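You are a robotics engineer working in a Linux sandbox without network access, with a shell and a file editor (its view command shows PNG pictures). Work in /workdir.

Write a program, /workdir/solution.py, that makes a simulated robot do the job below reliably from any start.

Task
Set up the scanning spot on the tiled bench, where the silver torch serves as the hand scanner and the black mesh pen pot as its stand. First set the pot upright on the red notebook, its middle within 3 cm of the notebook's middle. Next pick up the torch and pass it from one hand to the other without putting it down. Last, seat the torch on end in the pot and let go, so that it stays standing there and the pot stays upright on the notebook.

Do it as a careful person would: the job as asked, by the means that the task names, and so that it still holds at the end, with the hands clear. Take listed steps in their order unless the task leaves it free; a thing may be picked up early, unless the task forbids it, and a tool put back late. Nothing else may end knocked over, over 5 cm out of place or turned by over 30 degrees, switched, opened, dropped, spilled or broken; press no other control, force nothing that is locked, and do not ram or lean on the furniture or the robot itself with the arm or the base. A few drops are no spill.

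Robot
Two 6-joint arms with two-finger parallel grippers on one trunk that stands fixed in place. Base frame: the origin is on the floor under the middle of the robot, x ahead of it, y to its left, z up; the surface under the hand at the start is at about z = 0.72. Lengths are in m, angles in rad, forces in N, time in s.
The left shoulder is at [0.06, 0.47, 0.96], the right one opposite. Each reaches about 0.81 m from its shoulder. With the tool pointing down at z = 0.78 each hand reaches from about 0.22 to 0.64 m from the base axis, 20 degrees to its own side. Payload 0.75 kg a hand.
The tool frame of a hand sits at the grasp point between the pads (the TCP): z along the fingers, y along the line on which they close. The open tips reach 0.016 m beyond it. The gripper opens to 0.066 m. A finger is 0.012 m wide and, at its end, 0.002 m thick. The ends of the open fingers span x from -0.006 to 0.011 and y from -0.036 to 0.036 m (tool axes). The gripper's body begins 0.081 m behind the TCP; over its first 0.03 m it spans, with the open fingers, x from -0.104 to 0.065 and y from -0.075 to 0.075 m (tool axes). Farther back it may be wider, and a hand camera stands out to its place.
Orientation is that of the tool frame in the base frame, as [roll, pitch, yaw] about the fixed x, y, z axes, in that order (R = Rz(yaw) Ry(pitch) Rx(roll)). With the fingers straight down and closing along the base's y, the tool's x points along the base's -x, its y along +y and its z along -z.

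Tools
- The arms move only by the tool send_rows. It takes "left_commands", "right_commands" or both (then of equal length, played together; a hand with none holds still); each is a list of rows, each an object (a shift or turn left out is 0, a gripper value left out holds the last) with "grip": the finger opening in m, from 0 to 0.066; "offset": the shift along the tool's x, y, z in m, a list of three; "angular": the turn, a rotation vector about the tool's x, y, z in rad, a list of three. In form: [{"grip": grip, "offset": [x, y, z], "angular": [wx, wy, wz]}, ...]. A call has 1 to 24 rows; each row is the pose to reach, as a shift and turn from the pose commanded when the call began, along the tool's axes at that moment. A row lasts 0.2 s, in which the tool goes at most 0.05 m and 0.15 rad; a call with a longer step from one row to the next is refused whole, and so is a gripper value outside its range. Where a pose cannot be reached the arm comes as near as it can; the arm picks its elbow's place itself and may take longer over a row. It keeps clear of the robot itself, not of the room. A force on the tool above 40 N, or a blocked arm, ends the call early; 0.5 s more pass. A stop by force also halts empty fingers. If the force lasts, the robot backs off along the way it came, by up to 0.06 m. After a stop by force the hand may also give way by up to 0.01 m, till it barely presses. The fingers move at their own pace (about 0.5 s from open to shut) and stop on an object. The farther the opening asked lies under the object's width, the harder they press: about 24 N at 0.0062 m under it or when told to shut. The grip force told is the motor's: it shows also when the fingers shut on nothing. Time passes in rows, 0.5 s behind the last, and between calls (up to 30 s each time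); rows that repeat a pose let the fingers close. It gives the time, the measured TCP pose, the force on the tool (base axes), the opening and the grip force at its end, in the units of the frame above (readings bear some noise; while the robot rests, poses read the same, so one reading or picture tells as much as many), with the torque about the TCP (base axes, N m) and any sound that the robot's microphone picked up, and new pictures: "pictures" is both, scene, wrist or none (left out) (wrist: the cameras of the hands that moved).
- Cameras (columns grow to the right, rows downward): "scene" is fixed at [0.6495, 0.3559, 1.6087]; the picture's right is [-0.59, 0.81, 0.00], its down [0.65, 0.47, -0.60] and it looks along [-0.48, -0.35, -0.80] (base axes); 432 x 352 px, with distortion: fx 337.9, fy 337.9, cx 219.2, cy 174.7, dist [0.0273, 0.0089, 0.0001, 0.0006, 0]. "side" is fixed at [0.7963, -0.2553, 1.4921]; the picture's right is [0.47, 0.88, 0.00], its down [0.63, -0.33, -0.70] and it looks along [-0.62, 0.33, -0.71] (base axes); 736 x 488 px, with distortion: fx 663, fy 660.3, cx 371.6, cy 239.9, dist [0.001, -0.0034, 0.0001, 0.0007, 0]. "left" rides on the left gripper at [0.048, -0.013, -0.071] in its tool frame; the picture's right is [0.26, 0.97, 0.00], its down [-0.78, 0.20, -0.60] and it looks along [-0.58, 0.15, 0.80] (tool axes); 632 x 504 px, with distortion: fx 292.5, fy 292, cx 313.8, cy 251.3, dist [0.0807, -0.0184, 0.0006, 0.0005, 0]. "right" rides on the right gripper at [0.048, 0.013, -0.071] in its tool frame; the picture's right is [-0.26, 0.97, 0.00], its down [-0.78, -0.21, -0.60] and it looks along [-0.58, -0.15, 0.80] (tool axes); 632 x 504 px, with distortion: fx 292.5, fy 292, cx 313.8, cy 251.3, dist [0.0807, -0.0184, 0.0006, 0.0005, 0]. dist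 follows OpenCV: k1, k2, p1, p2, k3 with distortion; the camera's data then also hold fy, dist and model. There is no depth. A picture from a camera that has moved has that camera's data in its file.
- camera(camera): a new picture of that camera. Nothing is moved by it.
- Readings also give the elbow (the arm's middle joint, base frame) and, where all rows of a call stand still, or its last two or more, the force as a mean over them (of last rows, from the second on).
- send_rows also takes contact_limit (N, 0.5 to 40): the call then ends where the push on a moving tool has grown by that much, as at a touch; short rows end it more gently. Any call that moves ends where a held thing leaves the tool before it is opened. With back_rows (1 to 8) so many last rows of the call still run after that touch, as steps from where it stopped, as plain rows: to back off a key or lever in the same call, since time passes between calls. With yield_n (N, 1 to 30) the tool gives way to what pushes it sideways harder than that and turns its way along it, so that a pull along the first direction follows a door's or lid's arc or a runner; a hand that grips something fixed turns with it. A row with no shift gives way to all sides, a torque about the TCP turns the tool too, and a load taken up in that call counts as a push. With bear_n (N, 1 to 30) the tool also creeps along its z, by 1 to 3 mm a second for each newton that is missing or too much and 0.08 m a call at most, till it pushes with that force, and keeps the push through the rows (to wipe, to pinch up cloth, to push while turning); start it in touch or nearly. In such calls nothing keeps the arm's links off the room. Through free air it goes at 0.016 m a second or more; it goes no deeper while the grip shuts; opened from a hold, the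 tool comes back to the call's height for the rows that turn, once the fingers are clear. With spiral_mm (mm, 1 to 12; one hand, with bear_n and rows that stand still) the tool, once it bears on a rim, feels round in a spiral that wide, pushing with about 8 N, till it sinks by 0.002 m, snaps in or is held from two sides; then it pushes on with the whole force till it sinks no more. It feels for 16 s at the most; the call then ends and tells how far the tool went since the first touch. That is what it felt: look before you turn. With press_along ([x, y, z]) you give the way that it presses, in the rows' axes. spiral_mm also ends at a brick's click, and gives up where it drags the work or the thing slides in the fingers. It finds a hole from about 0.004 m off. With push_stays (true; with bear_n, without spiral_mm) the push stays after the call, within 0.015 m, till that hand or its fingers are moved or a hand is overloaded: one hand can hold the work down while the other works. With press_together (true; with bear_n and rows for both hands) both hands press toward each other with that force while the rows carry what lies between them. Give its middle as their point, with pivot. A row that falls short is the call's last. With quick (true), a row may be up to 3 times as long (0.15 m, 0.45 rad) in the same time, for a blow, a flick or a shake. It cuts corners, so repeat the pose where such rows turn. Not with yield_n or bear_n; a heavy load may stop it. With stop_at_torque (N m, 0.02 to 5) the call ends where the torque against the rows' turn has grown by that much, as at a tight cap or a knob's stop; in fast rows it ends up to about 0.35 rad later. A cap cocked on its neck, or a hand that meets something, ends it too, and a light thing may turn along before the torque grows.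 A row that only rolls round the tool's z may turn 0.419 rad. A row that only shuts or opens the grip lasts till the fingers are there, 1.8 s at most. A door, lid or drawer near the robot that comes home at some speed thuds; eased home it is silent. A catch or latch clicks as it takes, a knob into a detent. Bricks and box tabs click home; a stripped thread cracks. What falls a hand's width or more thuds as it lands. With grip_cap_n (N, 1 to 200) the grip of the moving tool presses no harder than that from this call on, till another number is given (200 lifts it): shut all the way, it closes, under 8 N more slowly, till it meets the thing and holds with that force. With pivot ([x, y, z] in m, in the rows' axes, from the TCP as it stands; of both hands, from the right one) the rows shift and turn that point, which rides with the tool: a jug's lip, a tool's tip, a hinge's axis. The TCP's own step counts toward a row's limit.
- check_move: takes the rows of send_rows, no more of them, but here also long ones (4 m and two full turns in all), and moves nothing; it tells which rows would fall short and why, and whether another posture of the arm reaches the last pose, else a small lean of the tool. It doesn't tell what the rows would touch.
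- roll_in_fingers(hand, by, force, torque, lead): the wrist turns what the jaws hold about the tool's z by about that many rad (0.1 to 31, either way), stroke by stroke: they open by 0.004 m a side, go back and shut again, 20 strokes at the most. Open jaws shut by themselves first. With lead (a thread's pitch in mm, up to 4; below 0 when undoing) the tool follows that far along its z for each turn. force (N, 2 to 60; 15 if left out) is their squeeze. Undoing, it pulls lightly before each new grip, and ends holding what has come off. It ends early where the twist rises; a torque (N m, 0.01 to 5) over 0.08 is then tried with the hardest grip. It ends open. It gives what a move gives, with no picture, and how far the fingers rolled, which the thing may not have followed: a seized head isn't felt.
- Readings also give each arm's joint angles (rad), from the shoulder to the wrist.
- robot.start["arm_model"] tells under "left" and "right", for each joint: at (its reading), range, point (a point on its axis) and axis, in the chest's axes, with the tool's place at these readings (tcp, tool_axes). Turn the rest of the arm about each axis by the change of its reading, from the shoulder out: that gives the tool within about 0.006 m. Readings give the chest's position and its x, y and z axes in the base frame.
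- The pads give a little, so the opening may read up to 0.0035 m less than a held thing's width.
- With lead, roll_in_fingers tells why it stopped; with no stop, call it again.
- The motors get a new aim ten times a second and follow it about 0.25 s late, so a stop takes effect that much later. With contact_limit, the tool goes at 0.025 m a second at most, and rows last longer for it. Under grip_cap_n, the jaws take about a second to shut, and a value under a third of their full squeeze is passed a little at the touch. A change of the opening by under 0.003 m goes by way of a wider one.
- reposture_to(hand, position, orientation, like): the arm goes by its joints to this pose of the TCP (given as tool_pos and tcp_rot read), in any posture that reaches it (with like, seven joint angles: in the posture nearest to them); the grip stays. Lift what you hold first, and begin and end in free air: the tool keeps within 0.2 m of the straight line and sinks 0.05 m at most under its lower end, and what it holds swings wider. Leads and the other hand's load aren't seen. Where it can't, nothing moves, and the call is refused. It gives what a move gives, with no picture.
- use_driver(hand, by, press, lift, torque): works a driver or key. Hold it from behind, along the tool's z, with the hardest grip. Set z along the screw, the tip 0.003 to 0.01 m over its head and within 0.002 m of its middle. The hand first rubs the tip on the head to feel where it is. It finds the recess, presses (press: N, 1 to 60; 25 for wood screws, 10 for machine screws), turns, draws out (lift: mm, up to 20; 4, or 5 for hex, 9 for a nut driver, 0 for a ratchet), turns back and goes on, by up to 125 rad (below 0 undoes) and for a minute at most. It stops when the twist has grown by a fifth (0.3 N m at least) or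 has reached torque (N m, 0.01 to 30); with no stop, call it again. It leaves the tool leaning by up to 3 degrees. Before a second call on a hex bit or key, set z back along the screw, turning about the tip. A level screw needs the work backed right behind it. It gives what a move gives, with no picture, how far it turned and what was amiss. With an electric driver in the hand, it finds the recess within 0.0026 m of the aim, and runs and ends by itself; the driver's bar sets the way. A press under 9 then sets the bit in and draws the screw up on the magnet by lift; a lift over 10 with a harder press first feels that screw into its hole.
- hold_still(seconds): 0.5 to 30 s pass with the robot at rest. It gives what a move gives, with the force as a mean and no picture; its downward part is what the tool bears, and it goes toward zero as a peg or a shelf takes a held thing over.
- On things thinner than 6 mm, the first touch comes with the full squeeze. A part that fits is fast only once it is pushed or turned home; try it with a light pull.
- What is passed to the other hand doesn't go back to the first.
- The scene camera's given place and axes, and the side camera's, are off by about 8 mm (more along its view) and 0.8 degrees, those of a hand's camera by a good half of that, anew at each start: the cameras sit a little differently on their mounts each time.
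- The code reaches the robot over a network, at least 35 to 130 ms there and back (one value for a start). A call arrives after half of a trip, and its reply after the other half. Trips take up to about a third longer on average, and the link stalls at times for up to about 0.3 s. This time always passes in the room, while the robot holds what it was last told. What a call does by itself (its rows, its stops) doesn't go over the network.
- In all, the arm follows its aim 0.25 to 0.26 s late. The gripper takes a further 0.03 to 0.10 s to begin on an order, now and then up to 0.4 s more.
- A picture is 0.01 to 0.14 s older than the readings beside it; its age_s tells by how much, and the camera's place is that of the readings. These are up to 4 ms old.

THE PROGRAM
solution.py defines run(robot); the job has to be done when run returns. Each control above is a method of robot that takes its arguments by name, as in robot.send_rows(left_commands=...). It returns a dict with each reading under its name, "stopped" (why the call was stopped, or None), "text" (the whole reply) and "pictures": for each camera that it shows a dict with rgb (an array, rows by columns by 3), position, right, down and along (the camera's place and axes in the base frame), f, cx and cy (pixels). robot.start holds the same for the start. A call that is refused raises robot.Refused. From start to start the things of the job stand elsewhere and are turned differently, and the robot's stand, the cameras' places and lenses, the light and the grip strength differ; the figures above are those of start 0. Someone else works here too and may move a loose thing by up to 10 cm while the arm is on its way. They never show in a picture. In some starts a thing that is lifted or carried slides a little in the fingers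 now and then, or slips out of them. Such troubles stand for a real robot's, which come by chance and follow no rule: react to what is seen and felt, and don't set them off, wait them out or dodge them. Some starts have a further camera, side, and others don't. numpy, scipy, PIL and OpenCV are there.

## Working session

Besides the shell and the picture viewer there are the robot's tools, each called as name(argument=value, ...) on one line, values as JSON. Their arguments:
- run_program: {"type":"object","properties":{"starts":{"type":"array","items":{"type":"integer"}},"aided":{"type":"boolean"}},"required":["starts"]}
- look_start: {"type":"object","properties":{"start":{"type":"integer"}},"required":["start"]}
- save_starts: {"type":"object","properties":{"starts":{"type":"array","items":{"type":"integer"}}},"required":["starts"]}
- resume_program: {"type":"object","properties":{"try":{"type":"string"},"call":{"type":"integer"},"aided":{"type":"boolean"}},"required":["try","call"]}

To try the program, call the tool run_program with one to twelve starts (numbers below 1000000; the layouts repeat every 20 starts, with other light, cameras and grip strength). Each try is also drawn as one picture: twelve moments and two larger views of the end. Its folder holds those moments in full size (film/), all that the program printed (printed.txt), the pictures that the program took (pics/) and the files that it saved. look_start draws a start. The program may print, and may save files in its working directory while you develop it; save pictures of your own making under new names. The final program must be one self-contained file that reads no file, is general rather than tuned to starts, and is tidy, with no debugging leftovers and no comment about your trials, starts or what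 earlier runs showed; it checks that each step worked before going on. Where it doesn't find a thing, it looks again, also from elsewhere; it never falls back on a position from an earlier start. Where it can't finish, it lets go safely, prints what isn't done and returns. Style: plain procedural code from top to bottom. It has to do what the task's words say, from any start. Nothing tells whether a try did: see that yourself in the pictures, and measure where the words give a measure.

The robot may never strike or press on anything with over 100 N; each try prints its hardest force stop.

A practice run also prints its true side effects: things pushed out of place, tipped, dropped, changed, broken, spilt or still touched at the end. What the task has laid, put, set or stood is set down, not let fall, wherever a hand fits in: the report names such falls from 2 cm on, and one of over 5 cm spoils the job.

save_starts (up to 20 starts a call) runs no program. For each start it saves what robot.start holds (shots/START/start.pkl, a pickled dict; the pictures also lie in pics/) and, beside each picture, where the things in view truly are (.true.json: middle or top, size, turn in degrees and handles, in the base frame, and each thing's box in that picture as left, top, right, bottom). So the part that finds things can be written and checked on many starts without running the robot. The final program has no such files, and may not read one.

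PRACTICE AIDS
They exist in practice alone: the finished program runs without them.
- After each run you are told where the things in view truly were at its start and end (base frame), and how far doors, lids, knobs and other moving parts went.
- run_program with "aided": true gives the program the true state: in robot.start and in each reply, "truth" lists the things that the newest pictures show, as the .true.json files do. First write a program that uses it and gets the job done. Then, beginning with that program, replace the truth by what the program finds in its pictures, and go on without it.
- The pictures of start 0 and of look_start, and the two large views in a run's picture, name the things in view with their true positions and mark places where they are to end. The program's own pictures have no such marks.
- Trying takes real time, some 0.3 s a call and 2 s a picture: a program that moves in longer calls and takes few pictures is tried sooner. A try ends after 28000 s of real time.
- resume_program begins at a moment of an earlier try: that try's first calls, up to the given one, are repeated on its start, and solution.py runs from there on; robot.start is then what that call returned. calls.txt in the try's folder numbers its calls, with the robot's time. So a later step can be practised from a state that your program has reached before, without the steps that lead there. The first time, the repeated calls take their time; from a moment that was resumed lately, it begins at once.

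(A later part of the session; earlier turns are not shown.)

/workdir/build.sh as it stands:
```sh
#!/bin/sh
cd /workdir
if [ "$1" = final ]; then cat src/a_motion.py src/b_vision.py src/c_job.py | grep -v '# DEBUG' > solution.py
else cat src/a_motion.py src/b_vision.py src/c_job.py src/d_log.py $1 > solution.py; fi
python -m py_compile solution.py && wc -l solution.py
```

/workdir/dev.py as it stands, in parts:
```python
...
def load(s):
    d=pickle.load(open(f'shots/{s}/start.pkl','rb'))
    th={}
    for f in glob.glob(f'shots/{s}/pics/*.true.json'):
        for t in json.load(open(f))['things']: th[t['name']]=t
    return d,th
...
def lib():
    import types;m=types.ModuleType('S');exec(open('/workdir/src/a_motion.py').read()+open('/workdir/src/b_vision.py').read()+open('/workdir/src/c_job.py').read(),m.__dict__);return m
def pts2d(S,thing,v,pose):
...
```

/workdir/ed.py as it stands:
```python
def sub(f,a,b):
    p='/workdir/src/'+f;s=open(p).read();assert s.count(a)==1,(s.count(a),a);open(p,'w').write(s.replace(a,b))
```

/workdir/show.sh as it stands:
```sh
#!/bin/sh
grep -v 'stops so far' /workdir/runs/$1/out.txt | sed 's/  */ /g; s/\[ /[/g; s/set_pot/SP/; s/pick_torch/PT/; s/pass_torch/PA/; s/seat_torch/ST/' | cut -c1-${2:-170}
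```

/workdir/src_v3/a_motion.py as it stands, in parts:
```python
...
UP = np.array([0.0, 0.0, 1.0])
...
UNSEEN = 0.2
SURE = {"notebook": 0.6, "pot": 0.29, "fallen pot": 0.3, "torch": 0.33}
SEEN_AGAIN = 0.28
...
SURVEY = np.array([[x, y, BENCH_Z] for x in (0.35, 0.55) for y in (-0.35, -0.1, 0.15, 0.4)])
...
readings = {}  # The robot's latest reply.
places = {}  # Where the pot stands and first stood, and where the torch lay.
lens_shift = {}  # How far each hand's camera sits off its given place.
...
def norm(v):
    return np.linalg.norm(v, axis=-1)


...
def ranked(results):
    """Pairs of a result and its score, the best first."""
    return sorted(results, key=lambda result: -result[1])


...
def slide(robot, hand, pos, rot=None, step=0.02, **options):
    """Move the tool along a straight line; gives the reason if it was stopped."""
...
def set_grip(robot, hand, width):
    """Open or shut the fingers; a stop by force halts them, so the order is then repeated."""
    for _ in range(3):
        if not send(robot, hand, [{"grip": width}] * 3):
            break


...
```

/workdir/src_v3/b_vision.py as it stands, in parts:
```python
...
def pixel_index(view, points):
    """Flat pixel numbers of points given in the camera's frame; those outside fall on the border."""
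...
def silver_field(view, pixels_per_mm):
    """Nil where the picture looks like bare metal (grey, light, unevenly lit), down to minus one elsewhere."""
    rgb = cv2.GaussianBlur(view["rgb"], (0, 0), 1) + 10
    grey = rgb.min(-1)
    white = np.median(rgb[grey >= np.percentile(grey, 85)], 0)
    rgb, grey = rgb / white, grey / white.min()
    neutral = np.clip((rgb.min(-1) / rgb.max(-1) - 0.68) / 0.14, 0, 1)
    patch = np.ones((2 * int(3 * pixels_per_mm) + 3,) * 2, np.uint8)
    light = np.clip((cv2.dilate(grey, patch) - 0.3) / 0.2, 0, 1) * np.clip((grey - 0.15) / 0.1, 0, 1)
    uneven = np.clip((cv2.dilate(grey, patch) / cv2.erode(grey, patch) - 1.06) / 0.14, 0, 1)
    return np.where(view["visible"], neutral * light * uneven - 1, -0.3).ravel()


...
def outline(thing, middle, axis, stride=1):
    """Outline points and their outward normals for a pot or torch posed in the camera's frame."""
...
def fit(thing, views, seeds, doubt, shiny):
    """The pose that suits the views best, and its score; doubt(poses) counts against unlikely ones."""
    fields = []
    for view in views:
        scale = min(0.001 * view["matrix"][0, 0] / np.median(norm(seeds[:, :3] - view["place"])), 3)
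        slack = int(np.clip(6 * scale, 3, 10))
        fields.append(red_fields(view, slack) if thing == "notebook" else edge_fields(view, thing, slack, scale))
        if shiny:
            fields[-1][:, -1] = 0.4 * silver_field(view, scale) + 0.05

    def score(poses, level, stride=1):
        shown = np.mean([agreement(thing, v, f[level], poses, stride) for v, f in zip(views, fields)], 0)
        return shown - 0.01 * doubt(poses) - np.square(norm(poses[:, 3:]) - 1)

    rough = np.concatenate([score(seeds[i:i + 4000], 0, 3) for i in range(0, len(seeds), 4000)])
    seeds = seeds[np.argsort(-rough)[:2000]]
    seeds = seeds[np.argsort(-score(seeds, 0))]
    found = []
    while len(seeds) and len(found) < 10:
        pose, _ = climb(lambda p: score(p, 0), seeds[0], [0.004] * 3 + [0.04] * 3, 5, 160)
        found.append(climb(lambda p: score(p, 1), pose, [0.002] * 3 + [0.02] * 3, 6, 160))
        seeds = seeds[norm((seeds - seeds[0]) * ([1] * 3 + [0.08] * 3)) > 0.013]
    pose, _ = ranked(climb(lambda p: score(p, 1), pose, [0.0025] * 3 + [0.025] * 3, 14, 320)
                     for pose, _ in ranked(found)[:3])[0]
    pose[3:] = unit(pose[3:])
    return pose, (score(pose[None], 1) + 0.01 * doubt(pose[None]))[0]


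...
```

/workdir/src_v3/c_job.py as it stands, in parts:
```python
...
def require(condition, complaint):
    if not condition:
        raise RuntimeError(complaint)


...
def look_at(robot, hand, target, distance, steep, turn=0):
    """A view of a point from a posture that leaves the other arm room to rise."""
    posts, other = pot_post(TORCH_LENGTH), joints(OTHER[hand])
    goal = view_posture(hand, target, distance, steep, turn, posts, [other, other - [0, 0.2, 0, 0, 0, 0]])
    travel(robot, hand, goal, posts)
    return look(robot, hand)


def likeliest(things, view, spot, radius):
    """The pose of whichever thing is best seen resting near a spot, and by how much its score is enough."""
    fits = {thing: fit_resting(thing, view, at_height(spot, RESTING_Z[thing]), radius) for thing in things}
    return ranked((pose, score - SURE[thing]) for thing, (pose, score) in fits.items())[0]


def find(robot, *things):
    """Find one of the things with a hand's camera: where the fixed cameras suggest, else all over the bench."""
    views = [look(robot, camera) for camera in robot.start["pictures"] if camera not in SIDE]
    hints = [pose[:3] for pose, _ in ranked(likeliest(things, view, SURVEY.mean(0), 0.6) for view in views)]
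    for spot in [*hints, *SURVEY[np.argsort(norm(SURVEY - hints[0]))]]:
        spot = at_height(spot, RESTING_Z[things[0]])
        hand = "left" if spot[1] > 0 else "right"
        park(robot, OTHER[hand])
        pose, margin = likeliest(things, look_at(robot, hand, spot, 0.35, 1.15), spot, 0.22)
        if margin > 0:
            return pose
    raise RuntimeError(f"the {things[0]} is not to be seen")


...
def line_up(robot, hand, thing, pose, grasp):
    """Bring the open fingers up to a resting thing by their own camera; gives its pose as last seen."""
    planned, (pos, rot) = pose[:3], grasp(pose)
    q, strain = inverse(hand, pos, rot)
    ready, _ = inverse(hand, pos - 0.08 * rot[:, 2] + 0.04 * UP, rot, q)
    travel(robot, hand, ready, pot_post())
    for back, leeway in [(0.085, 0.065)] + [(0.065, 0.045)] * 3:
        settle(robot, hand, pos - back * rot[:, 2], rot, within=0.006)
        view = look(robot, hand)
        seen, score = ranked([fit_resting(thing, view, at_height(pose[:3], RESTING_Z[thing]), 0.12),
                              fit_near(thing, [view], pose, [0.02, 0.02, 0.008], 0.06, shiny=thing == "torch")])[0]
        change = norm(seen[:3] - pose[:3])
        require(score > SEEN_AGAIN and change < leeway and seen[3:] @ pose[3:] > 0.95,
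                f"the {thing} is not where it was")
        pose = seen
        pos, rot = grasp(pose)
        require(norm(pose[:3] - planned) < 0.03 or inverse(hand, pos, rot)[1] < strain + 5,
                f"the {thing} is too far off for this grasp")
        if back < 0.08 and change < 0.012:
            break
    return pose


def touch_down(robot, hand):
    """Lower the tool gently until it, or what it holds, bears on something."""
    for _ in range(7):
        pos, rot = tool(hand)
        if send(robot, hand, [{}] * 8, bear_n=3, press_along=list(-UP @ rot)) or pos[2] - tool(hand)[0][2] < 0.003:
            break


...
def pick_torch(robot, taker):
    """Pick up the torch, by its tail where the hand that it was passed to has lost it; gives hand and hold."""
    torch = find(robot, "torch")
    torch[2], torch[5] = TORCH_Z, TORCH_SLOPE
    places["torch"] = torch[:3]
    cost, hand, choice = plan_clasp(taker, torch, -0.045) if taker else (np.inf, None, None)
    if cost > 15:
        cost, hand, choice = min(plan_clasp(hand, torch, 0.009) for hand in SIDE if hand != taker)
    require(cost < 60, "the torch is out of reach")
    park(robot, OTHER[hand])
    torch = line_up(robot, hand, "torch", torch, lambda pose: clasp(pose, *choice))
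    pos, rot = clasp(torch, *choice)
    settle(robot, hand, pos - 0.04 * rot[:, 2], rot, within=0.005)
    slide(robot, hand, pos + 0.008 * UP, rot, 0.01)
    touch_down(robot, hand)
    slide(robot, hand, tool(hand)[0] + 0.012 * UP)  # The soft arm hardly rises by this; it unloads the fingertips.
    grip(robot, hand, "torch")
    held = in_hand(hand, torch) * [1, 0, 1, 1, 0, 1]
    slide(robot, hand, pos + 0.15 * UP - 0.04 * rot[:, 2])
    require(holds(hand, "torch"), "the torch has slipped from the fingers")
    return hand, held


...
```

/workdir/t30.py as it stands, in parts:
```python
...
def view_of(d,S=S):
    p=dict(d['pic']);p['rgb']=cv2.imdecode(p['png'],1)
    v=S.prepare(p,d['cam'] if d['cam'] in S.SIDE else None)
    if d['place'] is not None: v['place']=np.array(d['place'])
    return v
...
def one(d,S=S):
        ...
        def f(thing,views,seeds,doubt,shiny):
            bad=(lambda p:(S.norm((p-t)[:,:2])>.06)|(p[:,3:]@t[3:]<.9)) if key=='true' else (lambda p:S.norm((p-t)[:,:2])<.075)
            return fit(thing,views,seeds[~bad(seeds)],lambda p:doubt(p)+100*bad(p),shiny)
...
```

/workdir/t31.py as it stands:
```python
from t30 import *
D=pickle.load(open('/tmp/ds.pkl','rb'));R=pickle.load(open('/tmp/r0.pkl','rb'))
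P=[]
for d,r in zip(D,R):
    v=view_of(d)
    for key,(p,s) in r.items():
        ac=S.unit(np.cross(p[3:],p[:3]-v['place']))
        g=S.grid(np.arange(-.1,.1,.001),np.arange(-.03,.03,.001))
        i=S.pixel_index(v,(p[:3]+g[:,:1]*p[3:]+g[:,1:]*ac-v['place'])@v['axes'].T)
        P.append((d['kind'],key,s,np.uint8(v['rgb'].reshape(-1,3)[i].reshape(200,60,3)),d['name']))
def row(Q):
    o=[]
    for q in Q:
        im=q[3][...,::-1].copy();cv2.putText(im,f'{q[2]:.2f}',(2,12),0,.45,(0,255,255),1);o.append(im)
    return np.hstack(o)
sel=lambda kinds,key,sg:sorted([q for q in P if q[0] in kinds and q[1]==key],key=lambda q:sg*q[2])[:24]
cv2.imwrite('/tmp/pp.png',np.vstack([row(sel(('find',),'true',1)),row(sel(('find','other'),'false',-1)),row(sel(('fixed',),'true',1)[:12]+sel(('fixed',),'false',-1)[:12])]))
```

View /tmp/pp.png

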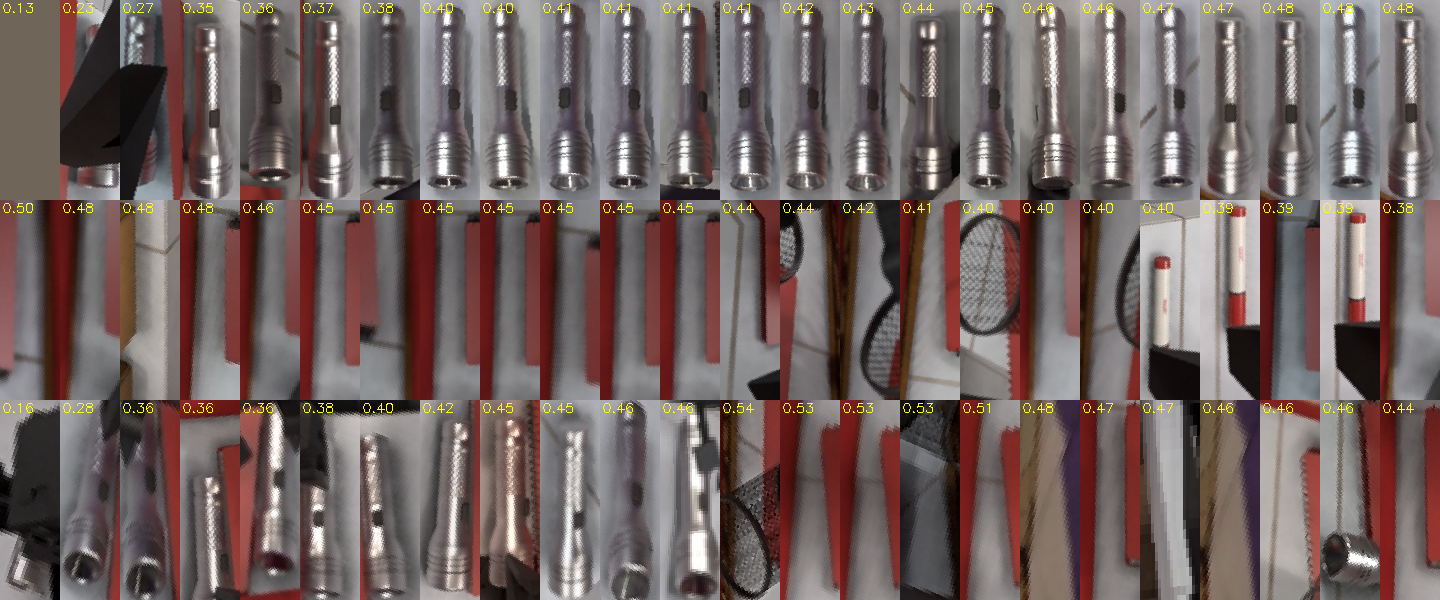

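```bash
cd /workdir && cat > t32.py <<'EOF'
from t30 import *
D=pickle.load(open('/tmp/ds.pkl','rb'));R=pickle.load(open('/tmp/r0.pkl','rb'))
F=[]
for d,r in zip(D,R):
    v=view_of(d)
    for key,(p,s) in r.items():
        ppm=min(.001*v['matrix'][0,0]/S.norm(p[:3]-v['place']),3)
        pts,n=S.outline('torch',np.float32((p[None,:3]-v['place'])@v['axes'].T),np.float32(p[None,3:]@v['axes'].T))
        i=S.pixel_index(v,(pts-.008*n)[0])
        rgb=cv2.GaussianBlur(v['rgb'],(0,0),1)+10;grey=rgb.min(-1);white=np.median(rgb[grey>=np.percentile(grey,85)],0)
        rgb,grey=rgb/white,grey/white.min()
        neutral=np.clip((rgb.min(-1)/rgb.max(-1)-.68)/.14,0,1);k=2*int(3*ppm)+3;patch=np.ones((k,k),np.uint8)
        light=np.clip((cv2.dilate(grey,patch)-.3)/.2,0,1)*np.clip((grey-.15)/.1,0,1)
        e=np.sqrt(np.maximum(cv2.cornerMinEigenVal(np.float32(np.log(rgb.mean(-1))),k),0))
        F.append(dict(kind=d['kind'],key=key,s=s,name=d['name'],vis=v['visible'].ravel()[i],nl=(neutral*light).ravel()[i],e=e.ravel()[i],old=S.silver_field(v,ppm)[i],med=np.median(e[(neutral*light>.5)&v['visible']])))
pickle.dump(F,open('/tmp/F.pkl','wb'))
print('noise',np.percentile([f['med'] for f in F],[0,10,50,90,100]).round(4))
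for kind in('find','other','line','fixed'):
    for key in('true','false'):
        G=[f for f in F if f['kind']==kind and f['key']==key and f['s']>.3]
        if G: print(kind,key,np.percentile(np.concatenate([f['e'][f['vis']] for f in G]),[10,25,50,75,90]).round(4),'per-fit median',np.percentile([np.median(f['e']) for f in G],[0,5,50,95,100]).round(4))
for lo,hi in((.003,.01),(.004,.016),(.006,.02),(.006,.03),(.01,.03)):
  for w in(.4,.6):
    o=f'{lo} {hi} w{w}:'
    for kinds in(('find','other'),('line',),('fixed',)):
        sc=lambda key:[f['s']-.4*f['old'].mean()+w*np.where(f['vis'],f['nl']*np.clip((f['e']-lo)/(hi-lo),0,1)-1,-.4).mean() for f in F if f['kind'] in kinds and f['key']==key and (key=='false' or f['s']>.3)]
        o+=f"  {kinds[0]} T{np.percentile(sc('true'),[0,10,50]).round(2)} F{np.percentile(sc('false'),[90,100]).round(2)}"
    print(o)
EOF
python3 t32.py
```

```text
noise [0.002  0.0027 0.0035 0.0048 0.0071]
find true [0.0133 0.0233 0.0421 0.0752 0.1195] per-fit median [0.0295 0.0314 0.0421 0.0606 0.0642]
find false [0.0031 0.0053 0.0106 0.0296 0.0628] per-fit median [0.0027 0.0029 0.0104 0.0215 0.0253]
other false [0.0043 0.0068 0.0128 0.031  0.0633] per-fit median [0.0047 0.0059 0.0113 0.0474 0.0738]
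line true [0.0092 0.0202 0.045  0.0801 0.1129] per-fit median [0.0044 0.0121 0.0358 0.0622 0.0657]
line false [0.0022 0.0041 0.0084 0.0243 0.0576] per-fit median [0.0007 0.001  0.0022 0.0127 0.0187]
fixed true [0.0134 0.0233 0.0472 0.0932 0.1452] per-fit median [0.0238 0.0293 0.0471 0.0763 0.1011]
fixed false [0.0043 0.0076 0.0158 0.0396 0.0756] per-fit median [0.0065 0.0068 0.0158 0.0552 0.1063]
0.003 0.01 w0.4:  find T[0.34 0.39 0.53] F[0.37 0.53]  line T[0.29 0.35 0.45] F[0.25 0.32]  fixed T[0.35 0.41 0.59] F[0.51 0.55]
0.003 0.01 w0.6:  find T[0.3  0.38 0.51] F[0.33 0.49]  line T[0.23 0.27 0.41] F[0.18 0.26]  fixed T[0.33 0.4  0.58] F[0.49 0.51]
0.004 0.016 w0.4:  find T[0.31 0.37 0.52] F[0.33 0.47]  line T[0.28 0.33 0.43] F[0.22 0.29]  fixed T[0.3  0.39 0.58] F[0.45 0.51]
0.004 0.016 w0.6:  find T[0.26 0.35 0.5 ] F[0.26 0.45]  line T[0.22 0.25 0.39] F[0.14 0.22]  fixed T[0.26 0.38 0.55] F[0.4  0.49]
0.006 0.02 w0.4:  find T[0.29 0.36 0.5 ] F[0.31 0.46]  line T[0.28 0.32 0.41] F[0.21 0.27]  fixed T[0.27 0.37 0.56] F[0.41 0.5 ]
0.006 0.02 w0.6:  find T[0.23 0.32 0.48] F[0.24 0.44]  line T[0.21 0.24 0.36] F[0.11 0.18]  fixed T[0.21 0.34 0.53] F[0.33 0.47]
0.006 0.03 w0.4:  find T[0.27 0.34 0.47] F[0.28 0.43]  line T[0.27 0.31 0.4 ] F[0.2  0.26]  fixed T[0.23 0.35 0.53] F[0.36 0.49]
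0.006 0.03 w0.6:  find T[0.19 0.29 0.44] F[0.21 0.4 ]  line T[0.18 0.23 0.34] F[0.1  0.16]  fixed T[0.15 0.31 0.5 ] F[0.28 0.46]
0.01 0.03 w0.4:  find T[0.25 0.33 0.46] F[0.27 0.42]  line T[0.27 0.31 0.4 ] F[0.19 0.25]  fixed T[0.21 0.34 0.53] F[0.34 0.49]
0.01 0.03 w0.6:  find T[0.17 0.29 0.42] F[0.2  0.38]  line T[0.16 0.22 0.33] F[0.09 0.15]  fixed T[0.12 0.29 0.49] F[0.26 0.45]
```

```bash
cd /workdir && python3 - <<'EOF'
from ed import sub
sub('b_vision.py','''    """Nil where the picture looks like bare metal (grey, light, unevenly lit), down to minus one elsewhere."""''',
'''    """Nil where the picture looks like worked metal (grey, light, uneven both ways), and below that elsewhere."""''')
sub('b_vision.py','''    return np.where(view["visible"], neutral * light * uneven - 1, -0.3).ravel()''',
'''    grain = pixels_per_mm * np.sqrt(np.abs(cv2.cornerMinEigenVal(np.float32(np.log(rgb.mean(-1))), len(patch))))
    smooth = np.clip((0.014 - grain) / 0.01, 0, 1)
    return np.where(view["visible"], neutral * light * uneven - 1 - 1.25 * smooth, -0.35).ravel()''')
sub('b_vision.py','''0.4 * silver_field(view, scale) + 0.05''','''0.4 * silver_field(view, scale) + 0.07''')
EOF
cat src/a_motion.py src/b_vision.py src/c_job.py | grep -v '# DEBUG' > cand.py
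cat > t33.py <<'EOF'
from t30 import *
import cand
from multiprocessing import Pool
def g(d): return one(d,cand)
D=pickle.load(open('/tmp/ds.pkl','rb'));R0=pickle.load(open('/tmp/r0.pkl','rb'))
R=Pool(2).map(g,D,1);pickle.dump(R,open('/tmp/r1.pkl','wb'))
for kind in('find','other','line','fixed'):
    for key in('true','false'):
        s=[r[key][1] for d,r in zip(D,R) if d['kind']==kind and key in r]
        if s: print(kind,key,len(s),np.percentile(s,[0,2,5,10,50,90,95,98,100]).round(2))
    if kind!='other':
        print('  false wins old/new',[sum(r['false'][1]>r['true'][1] for d,r in zip(D,X) if d['kind']==kind) for X in(R0,R)],
              'pose change mm',np.percentile([1000*S.norm((a['true'][0]-b['true'][0])[:3]) for d,a,b in zip(D,R0,R) if d['kind']==kind and a['true'][1]>.3],[50,90,100]).round(1))
EOF
timeout 570 python3 t33.py; sed 's/r0.pkl/r1.pkl/' t31.py > /tmp/t31b.py; PYTHONPATH=. python3 /tmp/t31b.py
```

```text
find true 75 [0.13 0.23 0.32 0.37 0.52 0.62 0.63 0.64 0.66]
find false 75 [0.09 0.11 0.13 0.14 0.2  0.27 0.3  0.32 0.37]
  false wins old/new [np.int64(5), np.int64(1)] pose change mm [ 0.3  2.2 11.2]
other false 128 [0.04 0.05 0.06 0.09 0.21 0.32 0.34 0.35 0.42]
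line true 60 [0.13 0.23 0.25 0.36 0.47 0.58 0.59 0.62 0.65]
line false 60 [0.11 0.12 0.13 0.14 0.19 0.25 0.27 0.31 0.32]
  false wins old/new [np.int64(1), np.int64(0)] pose change mm [ 0.2  7.4 20.7]
fixed true 54 [0.01 0.29 0.31 0.36 0.51 0.61 0.63 0.64 0.65]
fixed false 54 [0.13 0.13 0.13 0.13 0.21 0.33 0.36 0.41 0.52]
  false wins old/new [np.int64(9), np.int64(3)] pose change mm [ 2.3 13.6 53.6]Traceback (most recent call last):
  File "/tmp/t31b.py", line 1, in <module>
    from t30 import *
  File "/workdir/t30.py", line 2, in <module>
    import glob,pickle,sys,cv2,numpy as np
ModuleNotFoundError: No module named 'cv2'
```

View /tmp/pp.png

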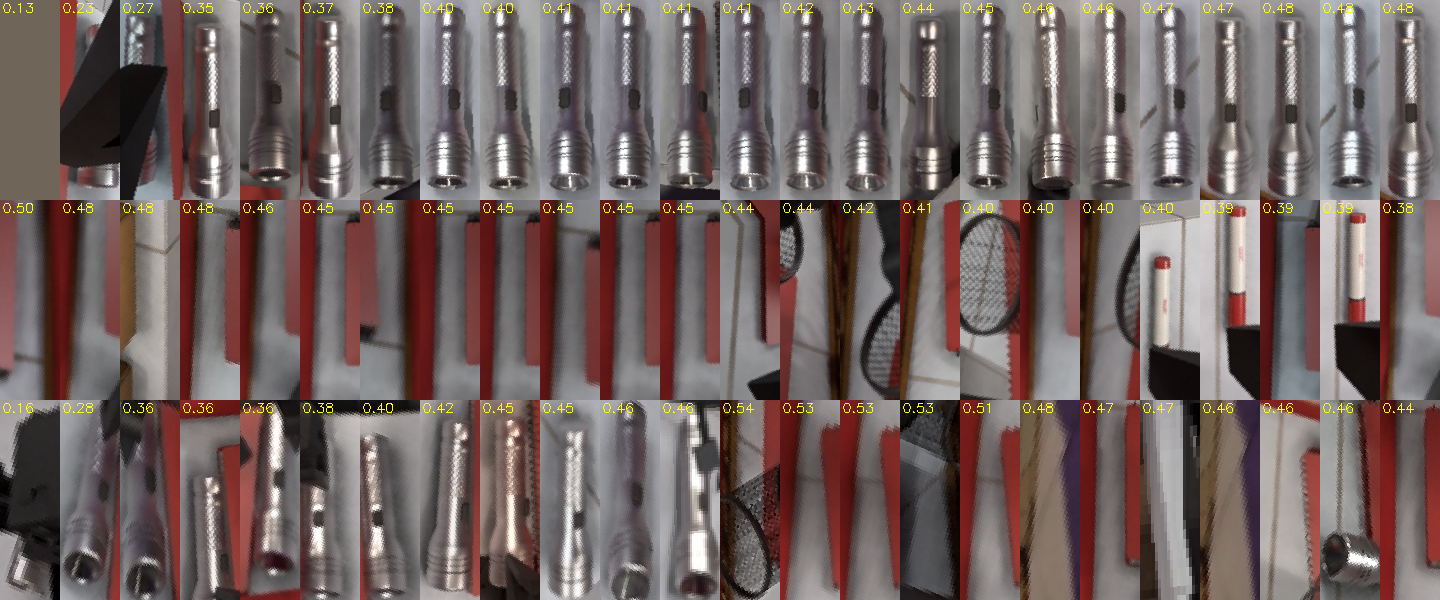

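```bash
cd /workdir && python3 - <<'EOF'
from ed import sub
sub('a_motion.py','''"fallen pot": 0.3, "torch": 0.33}''','''"fallen pot": 0.3, "torch": 0.32}''')
sub('c_job.py','''    for spot in [*hints, *SURVEY''','''    found = []
    for spot in [*hints, *SURVEY''')
sub('c_job.py','''        pose, margin = likeliest(things, look_at(robot, hand, spot, 0.35, 1.15), spot, 0.22)
        if margin > 0:
            return pose
    raise RuntimeError(f"the {things[0]} is not to be seen")
''','''        found.append(likeliest(things, look_at(robot, hand, spot, 0.35, 1.15), spot, 0.22))
        pose, margin = ranked(found)[0]
        if margin > 0.05:
            break
    require(margin > 0, f"the {things[0]} is not to be seen")
    return pose
''')
sub('c_job.py','''    planned, (pos, rot) = pose[:3], grasp(pose)
''','''    unmoved = norm(pose[:3] - places.get("aim", 0)) < 0.02
    places["aim"] = pose[:3]
    pos, rot = grasp(pose)
''')
sub('c_job.py','''require(norm(pose[:3] - planned) < 0.03 or''','''require(unmoved or norm(pose[:3] - places["aim"]) < 0.03 or''')
sub('a_motion.py','''# Where the pot stands and first stood, and where the torch lay.''','''# Where the pot stands and first stood, where the torch lay, and what a hand last aimed at.''')
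sub('c_job.py','''    slide(robot, hand, pos + 0.008 * UP, rot, 0.01)
    touch_down(robot, hand)
''','''    slide(robot, hand, pos + 0.008 * UP, rot, 0.01)
    set_grip(robot, hand, 0.04)  # Close by the torch the fingertips miss what lies beside it.
    touch_down(robot, hand)
''')
EOF
./build.sh x_near.py
```

```text
1149 solution.py
```

run_program(starts=[138,123,132,139], aided=true)

```text
start 138: the program ran to its end; ended at 128 s after 87 calls; force stops 0; side effects: torch is still touched; picture: runs/042_start138/film.png
truly, at the start (base frame, m): pen pot middle [0.234, -0.31, 0.769], turned 126.0 degrees; notebook middle [0.417, -0.016, 0.726], turned -126.0 degrees; torch middle [0.545, 0.074, 0.742], turned 139.0 degrees; low wooden cupboard middle [0.272, -1.208, 0.95], turned -135.0 degrees
truly, at the end (base frame, m): pen pot middle [0.234, -0.31, 0.769], turned 126.0 degrees; notebook middle [0.434, -0.014, 0.726], turned -129.0 degrees; torch middle [0.479, 0.085, 0.893], turned 141.0 degrees; low wooden cupboard middle [0.272, -1.208, 0.95], turned -135.0 degrees; marker pen middle [0.633, 0.166, 0.729], turned -45.0 degrees; striped cushion middle [0.618, -0.344, 0.75]
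truly, parts that move: first lid wing of the open box turns from 90 (shut) to 0 (open) degrees: 6 at the start, 6 to 6 on the way, 6 at the end; first side wall of the open box turns from 90 (shut) to 0 (open) degrees: 90 at the start, 90 to 90 on the way, 90 at the end
Gap 9.000: hold [-0.012 -0.004  0.005] tilt 2 w 0.0269
Gap 0.029: hold [-0.005  0.     0.012] tilt 2 w 0.0288
Gap 0.030: hold [-0.    -0.001  0.012] tilt 2 w 0.029

start 123: the program ran to its end; ended at 123 s after 83 calls; force stops 0; side effects: torch is still touched; picture: runs/042_start123/film.png
truly, at the start (base frame, m): pen pot middle [0.323, -0.211, 0.769], turned 63.0 degrees; notebook middle [0.447, 0.014, 0.726], turned 46.0 degrees; torch middle [0.562, 0.148, 0.742], turned 123.0 degrees; low wooden cupboard middle [0.202, -1.208, 0.95], turned -135.0 degrees; striped cushion middle [0.547, -0.344, 0.75]
truly, at the end (base frame, m): pen pot middle [0.323, -0.211, 0.769], turned 63.0 degrees; notebook middle [0.453, 0.009, 0.726], turned 45.0 degrees; torch middle [0.508, 0.104, 0.908], turned 131.0 degrees; low wooden cupboard middle [0.202, -1.208, 0.95], turned -135.0 degrees; marker pen middle [0.606, 0.21, 0.729], turned -45.0 degrees; striped cushion middle [0.547, -0.344, 0.75]; first side wall of the open box middle [0.759, 0.384, 0.748], turned to 90.0 degrees (shut 90.0, open 0.0)
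truly, parts that move: first lid wing of the open box turns from 90 (shut) to 0 (open) degrees: 6 at the start, 6 to 6 on the way, 6 at the end; first side wall of the open box turns from 90 (shut) to 0 (open) degrees: 90 at the start, 90 to 90 on the way, 90 at the end; tuck flap of the open box turns from 90 (shut) to 0 (open) degrees: 4 at the start, 4 to 4 on the way, 4 at the end; first back ear of the open box turns from 90 (shut) to 0 (open) degrees: 90 at the start, 90 to 90 on the way, 90 at the end; lid of the open box turns from 90 (shut) to -10 (open) degrees: -8 at the start, -8 to -8 on the way, -8 at the end; first front ear of the open box turns from 90 (shut) to 0 (open) degrees: 90 at the start, 90 to 90 on the way, 90 at the end; rim fold of the open box turns from 90 (shut) to 0 (open) degrees: 90 at the start, 90 to 90 on the way, 90 at the end; front wall of the open box turns from 90 (shut) to 0 (open) degrees: 90 at the start, 90 to 90 on the way, 90 at the end
Gap 9.000: hold [-0.004 -0.002  0.002] tilt 2 w 0.0267
Gap 0.030: hold [-0.004 -0.002  0.001] tilt 2 w 0.0267
Gap 0.029: hold [-0.004 -0.002  0.001] tilt 2 w 0.0269

start 132: the program ran to its end; ended at 129 s after 80 calls; force stops 0; side effects: torch is still touched; picture: runs/042_start132/film.png
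truly, at the start (base frame, m): pen pot middle [0.316, -0.152, 0.769], turned 89.0 degrees; notebook middle [0.415, 0.11, 0.726], turned 83.0 degrees; torch middle [0.434, 0.291, 0.742], turned 17.0 degrees; low wooden cupboard middle [1.097, -0.912, 0.95], turned -90.0 degrees; marker pen middle [0.38, 0.379, 0.729], turned 0.0 degrees
truly, at the end (base frame, m): pen pot middle [0.316, -0.152, 0.769], turned 89.0 degrees; notebook middle [0.417, 0.125, 0.726], turned 84.0 degrees; torch middle [0.425, 0.225, 0.908], turned -4.0 degrees; low wooden cupboard middle [1.097, -0.912, 0.95], turned -90.0 degrees; marker pen middle [0.38, 0.379, 0.729], turned 0.0 degrees; first lid wing of the open box middle [0.423, 0.593, 0.819], turned to 6.0 degrees (shut 90.0, open 0.0); first side wall of the open box middle [0.365, 0.608, 0.748], turned to 90.0 degrees (shut 90.0, open 0.0); striped cushion middle [0.73, -0.057, 0.75]
truly, parts that move: first lid wing of the open box turns from 90 (shut) to 0 (open) degrees: 6 at the start, 6 to 6 on the way, 6 at the end; first side wall of the open box turns from 90 (shut) to 0 (open) degrees: 90 at the start, 90 to 90 on the way, 90 at the end; tuck flap of the open box turns from 90 (shut) to 0 (open) degrees: 4 at the start, 4 to 4 on the way, 4 at the end; first back ear of the open box turns from 90 (shut) to 0 (open) degrees: 90 at the start, 90 to 90 on the way, 90 at the end; lid of the open box turns from 90 (shut) to -10 (open) degrees: -8 at the start, -8 to -8 on the way, -8 at the end; rim fold of the open box turns from 90 (shut) to 0 (open) degrees: 90 at the start, 90 to 90 on the way, 90 at the end; locking flap of the open box turns from 90 (shut) to 0 (open) degrees: 90 at the start, 90 to 90 on the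 way, 90 at the end; back wall of the open box turns from 90 (shut) to 0 (open) degrees: 90 at the start, 90 to 90 on the way, 90 at the end
Gap 9.000: hold [-0.005 -0.    -0.006] tilt 2 w 0.0259
Gap 0.027: hold [-0.004 -0.     0.006] tilt 2 w 0.029
Gap 0.028: hold [-0.005 -0.001  0.006] tilt 2 w 0.0294

start 139: the program ran to its end; ended at 149 s after 95 calls; force stops 0; side effects: torch is still touched; picture: runs/042_start139/film.png
truly, at the start (base frame, m): pen pot middle [0.322, -0.168, 0.769], turned 48.0 degrees; notebook middle [0.4, -0.031, 0.726], turned 56.0 degrees; torch middle [0.523, 0.136, 0.742], turned -44.0 degrees; low wooden cupboard middle [0.202, -1.208, 0.95], turned -135.0 degrees; striped cushion middle [0.547, -0.344, 0.75]
truly, at the end (base frame, m): pen pot middle [0.322, -0.168, 0.769], turned 48.0 degrees; notebook middle [0.401, -0.031, 0.726], turned 55.0 degrees; torch middle [0.449, 0.065, 0.911], turned -34.0 degrees; low wooden cupboard middle [0.202, -1.208, 0.95], turned -135.0 degrees; marker pen middle [0.598, 0.202, 0.729], turned -45.0 degrees; striped cushion middle [0.547, -0.344, 0.75]; first lid wing of the open box middle [0.789, 0.333, 0.819], turned to 6.0 degrees (shut 90.0, open 0.0)
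truly, parts that move: first lid wing of the open box turns from 90 (shut) to 0 (open) degrees: 6 at the start, 6 to 6 on the way, 6 at the end; first side wall of the open box turns from 90 (shut) to 0 (open) degrees: 90 at the start, 90 to 90 on the way, 90 at the end; first front ear of the open box turns from 90 (shut) to 0 (open) degrees: 90 at the start, 90 to 90 on the way, 90 at the end; lid of the open box turns from 90 (shut) to -10 (open) degrees: -8 at the start, -8 to -8 on the way, -8 at the end; rim fold of the open box turns from 90 (shut) to 0 (open) degrees: 90 at the start, 90 to 90 on the way, 90 at the end; tuck flap of the open box turns from 90 (shut) to 0 (open) degrees: 4 at the start, 4 to 4 on the way, 4 at the end; locking flap of the open box turns from 90 (shut) to 0 (open) degrees: 90 at the start, 90 to 90 on the way, 90 at the end; front wall of the open box turns from 90 (shut) to 0 (open) degrees: 90 at the start, 90 to 90 on the way, 90 at the end
Gap 9.000: hold [ 0.003 -0.003 -0.005] tilt 3 w 0.026
Gap 0.030: hold [-0.011  0.003 -0.008] tilt 3 w 0.0261
Gap 0.030: hold [-0.011  0.004 -0.009] tilt 3 w 0.0262
```

```bash
cd /workdir && cp solution_v3.py solution.py; for r in $(ls runs | tail -4); do echo == $r; ./show.sh $r 160 | sed 's/ p\[[^]]*\]t[0-9]*//' | grep -E 'find>look_at torch|PT>grip|STOP' | cut -c1-110; done
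```

```text
== 042_start123
 FIT #2 left PT>find>look_at torch 0.61 [562 138 737] [-0.61 0.79 0.06] err [0 -10 -5]
 28.8 PT>grip rows l [561 152 742] g26.7 F[5 -3 0] t[561 147 742]t0 
 FIT #11 left PT>find>look_at torch 0.46 [520 83 734] [-0.7 0.71 0.04] err [-1 -9 -8]
 75.0 PT>grip rows l [521 97 742] g26.7 F[7 -5 0] t[521 92 742]t0 
 FIT #20 left PT>find>look_at torch 0.45 [521 80 736] [-0.71 0.7 0.04] err [0 -10 -6]
 119.9 PT>grip rows l [520 94 742] g26.9 F[13 -10 -1] t[520 90 742]t0 
== 042_start132
 FIT #2 left PT>find>look_at torch 0.48 [437 300 731] [0.97 0.24 0.05] err [3 9 -11]
 30.7 PT>grip rows l [437 294 736] g25.9 F[10 -5 0] t[432 295 742]t0 
 FIT #11 left PT>find>look_at torch 0.49 [434 222 733] [0.99 -0.13 -0. ] err [5 8 -9]
 78.9 PT>grip rows l [432 213 748] g29.0 F[12 -8 0] t[429 216 742]t0 
 FIT #20 left PT>find>look_at torch 0.50 [432 229 734] [1. -0.1 -0.01] err [4 8 -8]
 126.6 PT>grip rows l [432 220 748] g29.4 F[4 -2 0] t[427 222 742]t0 
== 042_start138
 FIT #2 left PT>find>look_at torch 0.40 [538 57 734] [-0.79 0.62 0.03] err [-7 -17 -8]
 31.7 PT>grip rows l [538 87 741] g26.9 F[5 -4 0] t[543 73 742]t0 
 FIT #11 left PT>find>look_at torch 0.34 [461 52 755] [-0.81 0.58 0.05] err [-17 -19 13]
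 FIT #12 left PT>find>look_at torch 0.39 [469 56 741] [-0.79 0.61 0.1 ] err [-9 -15 -1]
 76.8 PT>grip rows l [473 76 753] g28.8 F[10 -12 2] t[477 69 742]t0 
 FIT #21 left PT>find>look_at torch 0.32 [471 55 745] [0.76 -0.65 0.02] err [-21 -14 3]
 FIT #22 left PT>find>look_at torch 0.32 [471 56 748] [0.77 -0.64 0.03] err [-21 -13 6]
 FIT #23 left PT>find>look_at torch 0.43 [488 51 746] [-0.76 0.64 0.09] err [-4 -18 4]
 125.6 PT>grip rows l [489 73 753] g29.0 F[5 -7 1] t[489 66 742]t0 
== 042_start139
 FIT #2 left PT>find>look_at torch 0.53 [516 138 731] [0.72 -0.7 0.01] err [-7 2 -11]
 29.8 PT>grip rows l [527 136 738] g26.0 F[-6 4 0] t[522 137 742]t0 
 FIT #11 left PT>find>look_at torch 0.33 [455 60 728] [0.82 -0.57 0.01] err [-6 3 -14]
 FIT #12 left PT>find>look_at torch 0.35 [456 60 729] [0.82 -0.57 0.02] err [-5 3 -13]
 FIT #13 left PT>find>look_at torch 0.37 [456 59 730] [0.82 -0.57 -0.03] err [-5 2 -12]
 FIT #14 left PT>find>look_at torch 0.39 [448 63 737] [0.83 -0.55 0.07] err [-13 6 -5]
 88.2 PT>grip rows l [473 54 737] g26.1 F[1 -1 0] t[460 57 742]t0 
 FIT #23 left PT>find>look_at torch 0.34 [457 59 725] [0.82 -0.57 0.06] err [-5 2 -17]
 FIT #24 left PT>find>look_at torch 0.33 [457 61 732] [0.82 -0.57 -0.01] err [-5 4 -10]
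 FIT #25 left PT>find>look_at torch 0.32 [454 62 740] [0.79 -0.61 0.02] err [-8 5 -2]
 FIT #26 left PT>find>look_at torch 0.38 [451 63 740] [0.82 -0.57 0.04] err [-11 6 -2]
 146.6 PT>grip rows l [474 54 737] g26.2 F[-1 2 0] t[461 57 742]t0 
```

```bash
cd /workdir && python3 - <<'EOF'
from ed import sub
sub('c_job.py','''    slide(robot, hand, pos + 0.008 * UP, rot, 0.01)
    set_grip''','''    slide(robot, hand, pos + 0.014 * UP, rot, 0.01)
    set_grip''')
EOF
./build.sh x_near.py
```

```text
1149 solution.py
```

run_program(starts=[138,132], aided=true)

```text
start 138: the program ran to its end; ended at 132 s after 87 calls; force stops 0; side effects: torch is still touched; picture: runs/043_start138/film.png
truly, at the start (base frame, m): pen pot middle [0.234, -0.31, 0.769], turned 126.0 degrees; notebook middle [0.417, -0.016, 0.726], turned -126.0 degrees; torch middle [0.545, 0.074, 0.742], turned 139.0 degrees; low wooden cupboard middle [0.272, -1.208, 0.95], turned -135.0 degrees
truly, at the end (base frame, m): pen pot middle [0.234, -0.31, 0.769], turned 126.0 degrees; notebook middle [0.418, -0.016, 0.726], turned -126.0 degrees; torch middle [0.475, 0.079, 0.909], turned 140.0 degrees; low wooden cupboard middle [0.272, -1.208, 0.95], turned -135.0 degrees; marker pen middle [0.633, 0.166, 0.729], turned -45.0 degrees; striped cushion middle [0.618, -0.344, 0.75]
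truly, parts that move: first lid wing of the open box turns from 90 (shut) to 0 (open) degrees: 6 at the start, 6 to 6 on the way, 6 at the end; first side wall of the open box turns from 90 (shut) to 0 (open) degrees: 90 at the start, 90 to 90 on the way, 90 at the end
Gap 9.000: hold [-0.012 -0.003  0.005] tilt 3 w 0.027
Gap 0.029: hold [-0.009 -0.001 -0.001] tilt 2 w 0.0267
Gap 0.030: hold [-0.007 -0.    -0.001] tilt 2 w 0.0267

start 132: the program ran to its end; ended at 137 s after 84 calls; force stops 0; side effects: torch is still touched; picture: runs/043_start132/film.png
truly, at the start (base frame, m): pen pot middle [0.316, -0.152, 0.769], turned 89.0 degrees; notebook middle [0.415, 0.11, 0.726], turned 83.0 degrees; torch middle [0.434, 0.291, 0.742], turned 17.0 degrees; low wooden cupboard middle [1.097, -0.912, 0.95], turned -90.0 degrees; marker pen middle [0.38, 0.379, 0.729], turned 0.0 degrees
truly, at the end (base frame, m): pen pot middle [0.316, -0.152, 0.769], turned 89.0 degrees; notebook middle [0.415, 0.11, 0.726], turned 83.0 degrees; torch middle [0.429, 0.214, 0.924], turned -5.0 degrees; low wooden cupboard middle [1.097, -0.912, 0.95], turned -90.0 degrees; marker pen middle [0.38, 0.379, 0.729], turned 0.0 degrees; first lid wing of the open box middle [0.423, 0.593, 0.819], turned to 6.0 degrees (shut 90.0, open 0.0); first side wall of the open box middle [0.365, 0.608, 0.748], turned to 90.0 degrees (shut 90.0, open 0.0); striped cushion middle [0.73, -0.057, 0.75]
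truly, parts that move: first lid wing of the open box turns from 90 (shut) to 0 (open) degrees: 6 at the start, 6 to 6 on the way, 6 at the end; first side wall of the open box turns from 90 (shut) to 0 (open) degrees: 90 at the start, 90 to 90 on the way, 90 at the end; tuck flap of the open box turns from 90 (shut) to 0 (open) degrees: 4 at the start, 4 to 4 on the way, 4 at the end; first back ear of the open box turns from 90 (shut) to 0 (open) degrees: 90 at the start, 90 to 90 on the way, 90 at the end; lid of the open box turns from 90 (shut) to -10 (open) degrees: -8 at the start, -8 to -8 on the way, -8 at the end; rim fold of the open box turns from 90 (shut) to 0 (open) degrees: 90 at the start, 90 to 90 on the way, 90 at the end; locking flap of the open box turns from 90 (shut) to 0 (open) degrees: 90 at the start, 90 to 90 on the way, 90 at the end; front wall of the open box turns from 90 (shut) to 0 (open) degrees: 90 at the start, 90 to 90 on the way, 90 at the end
Gap 9.000: hold [-0.005 -0.001 -0.006] tilt 2 w 0.0257
Gap 0.028: hold [-0.002 -0.    -0.006] tilt 1 w 0.026
Gap 0.027: hold [-0.004 -0.    -0.005] tilt 2 w 0.0259
```

```bash
cd /workdir && cp solution_v3.py solution.py; for r in $(ls runs | tail -2); do echo == $r; ./show.sh $r 160 | sed 's/ p\[[^]]*\]t[0-9]*//' | grep -E 'PT rows|PT>touch|PT>grip|STOP' | cut -c1-90 | head -12; done
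```

```text
== 043_start132
 21.8 PT rows l [441 292 749] g66.1 F[1 1 4] t[434 291 742]t0 
 23.2 PT rows l [441 292 749] g39.8 F[5 -1 5] t[434 291 742]t0 
 25.4 PT>touch_down rows l [440 292 736] g39.8 F[-2 1 5] t[434 291 742]t0 
 27.6 PT>touch_down rows l [440 292 736] g40.3 F[-4 2 9] t[434 291 742]t0 
 28.6 PT rows l [437 294 736] g40.0 F[6 -3 -6] t[434 291 742]t0 
 30.0 PT>grip rows l [436 293 736] g25.7 F[4 -2 -1] t[432 294 742]t1 
 32.8 PT rows l [438 293 918] g25.7 F[0 0 -11] t[433 292 924]t2 
 75.4 PT rows l [428 276 751] g65.9 F[0 1 6] t[422 276 742]t0 
 76.8 PT rows l [428 276 751] g40.1 F[0 0 5] t[422 276 742]t0 
 79.0 PT>touch_down rows l [427 276 738] g40.1 F[-2 1 5] t[422 276 742]t0 
 81.2 PT>touch_down rows l [427 276 736] g40.1 F[-3 2 7] t[422 276 742]t0 
 82.2 PT rows l [424 278 736] g39.9 F[8 -4 -7] t[422 276 742]t0 
== 043_start138
 22.4 PT rows l [538 87 754] g66.2 F[-17 13 4] t[545 74 742]t0 
 23.8 PT rows l [538 87 754] g40.2 F[-10 8 4] t[545 74 742]t0 
 26.0 PT>touch_down rows l [539 87 741] g40.2 F[-11 10 11] t[545 74 742]t0 
 28.1 PT>touch_down rows l [539 86 741] g40.2 F[-16 13 11] t[545 74 742]t0 
 29.1 PT rows l [539 86 742] g40.2 F[4 -4 -3] t[545 74 742]t0 
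 30.5 PT>grip rows l [539 87 741] g27.0 F[4 -4 0] t[544 73 742]t1 
 33.3 PT rows l [519 102 904] g27.0 F[1 -1 -10] t[528 92 904]t3 
 67.9 PT rows l [473 75 753] g66.0 F[-15 13 8] t[480 70 742]t0 
 69.3 PT rows l [474 75 752] g40.0 F[5 -4 4] t[480 70 742]t0 
 71.4 PT>touch_down rows l [476 77 740] g39.5 F[-9 9 9] t[480 70 742]t0 
 73.6 PT>touch_down rows l [476 76 740] g39.5 F[-7 8 9] t[480 70 742]t0 
 74.6 PT rows l [476 77 740] g40.0 F[0 1 -2] t[480 70 742]t0 
```

```bash
cd /workdir && ./build.sh final && cp solution.py solution_v4.py && rm -rf src_v4 && cp -r src src_v4; grep -nE 'DEBUG|open\(|pickle|truth' solution.py; awk 'length>120{print FILENAME": "FNR" "length}' solution.py; diff solution_v3.py solution.py | grep '^>' 
```

```text
1057 solution.py
> SURE = {"notebook": 0.6, "pot": 0.29, "fallen pot": 0.3, "torch": 0.32}
> places = {}  # Where the pot stands and first stood, where the torch lay, and what a hand last aimed at.
>     """Nil where the picture looks like worked metal (grey, light, uneven both ways), and below that elsewhere."""
>     grain = pixels_per_mm * np.sqrt(np.abs(cv2.cornerMinEigenVal(np.float32(np.log(rgb.mean(-1))), len(patch))))
>     smooth = np.clip((0.014 - grain) / 0.01, 0, 1)
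>     return np.where(view["visible"], neutral * light * uneven - 1 - 1.25 * smooth, -0.35).ravel()
>             fields[-1][:, -1] = 0.4 * silver_field(view, scale) + 0.07
>     found = []
>         found.append(likeliest(things, look_at(robot, hand, spot, 0.35, 1.15), spot, 0.22))
>         pose, margin = ranked(found)[0]
>         if margin > 0.05:
>             break
>     require(margin > 0, f"the {things[0]} is not to be seen")
>     return pose
>     unmoved = norm(pose[:3] - places.get("aim", 0)) < 0.02
>     places["aim"] = pose[:3]
>     pos, rot = grasp(pose)
>         require(unmoved or norm(pose[:3] - places["aim"]) < 0.03 or inverse(hand, pos, rot)[1] < strain + 5,
>     slide(robot, hand, pos + 0.014 * UP, rot, 0.01)
>     set_grip(robot, hand, 0.04)  # Close by the torch the fingertips miss what lies beside it.
```

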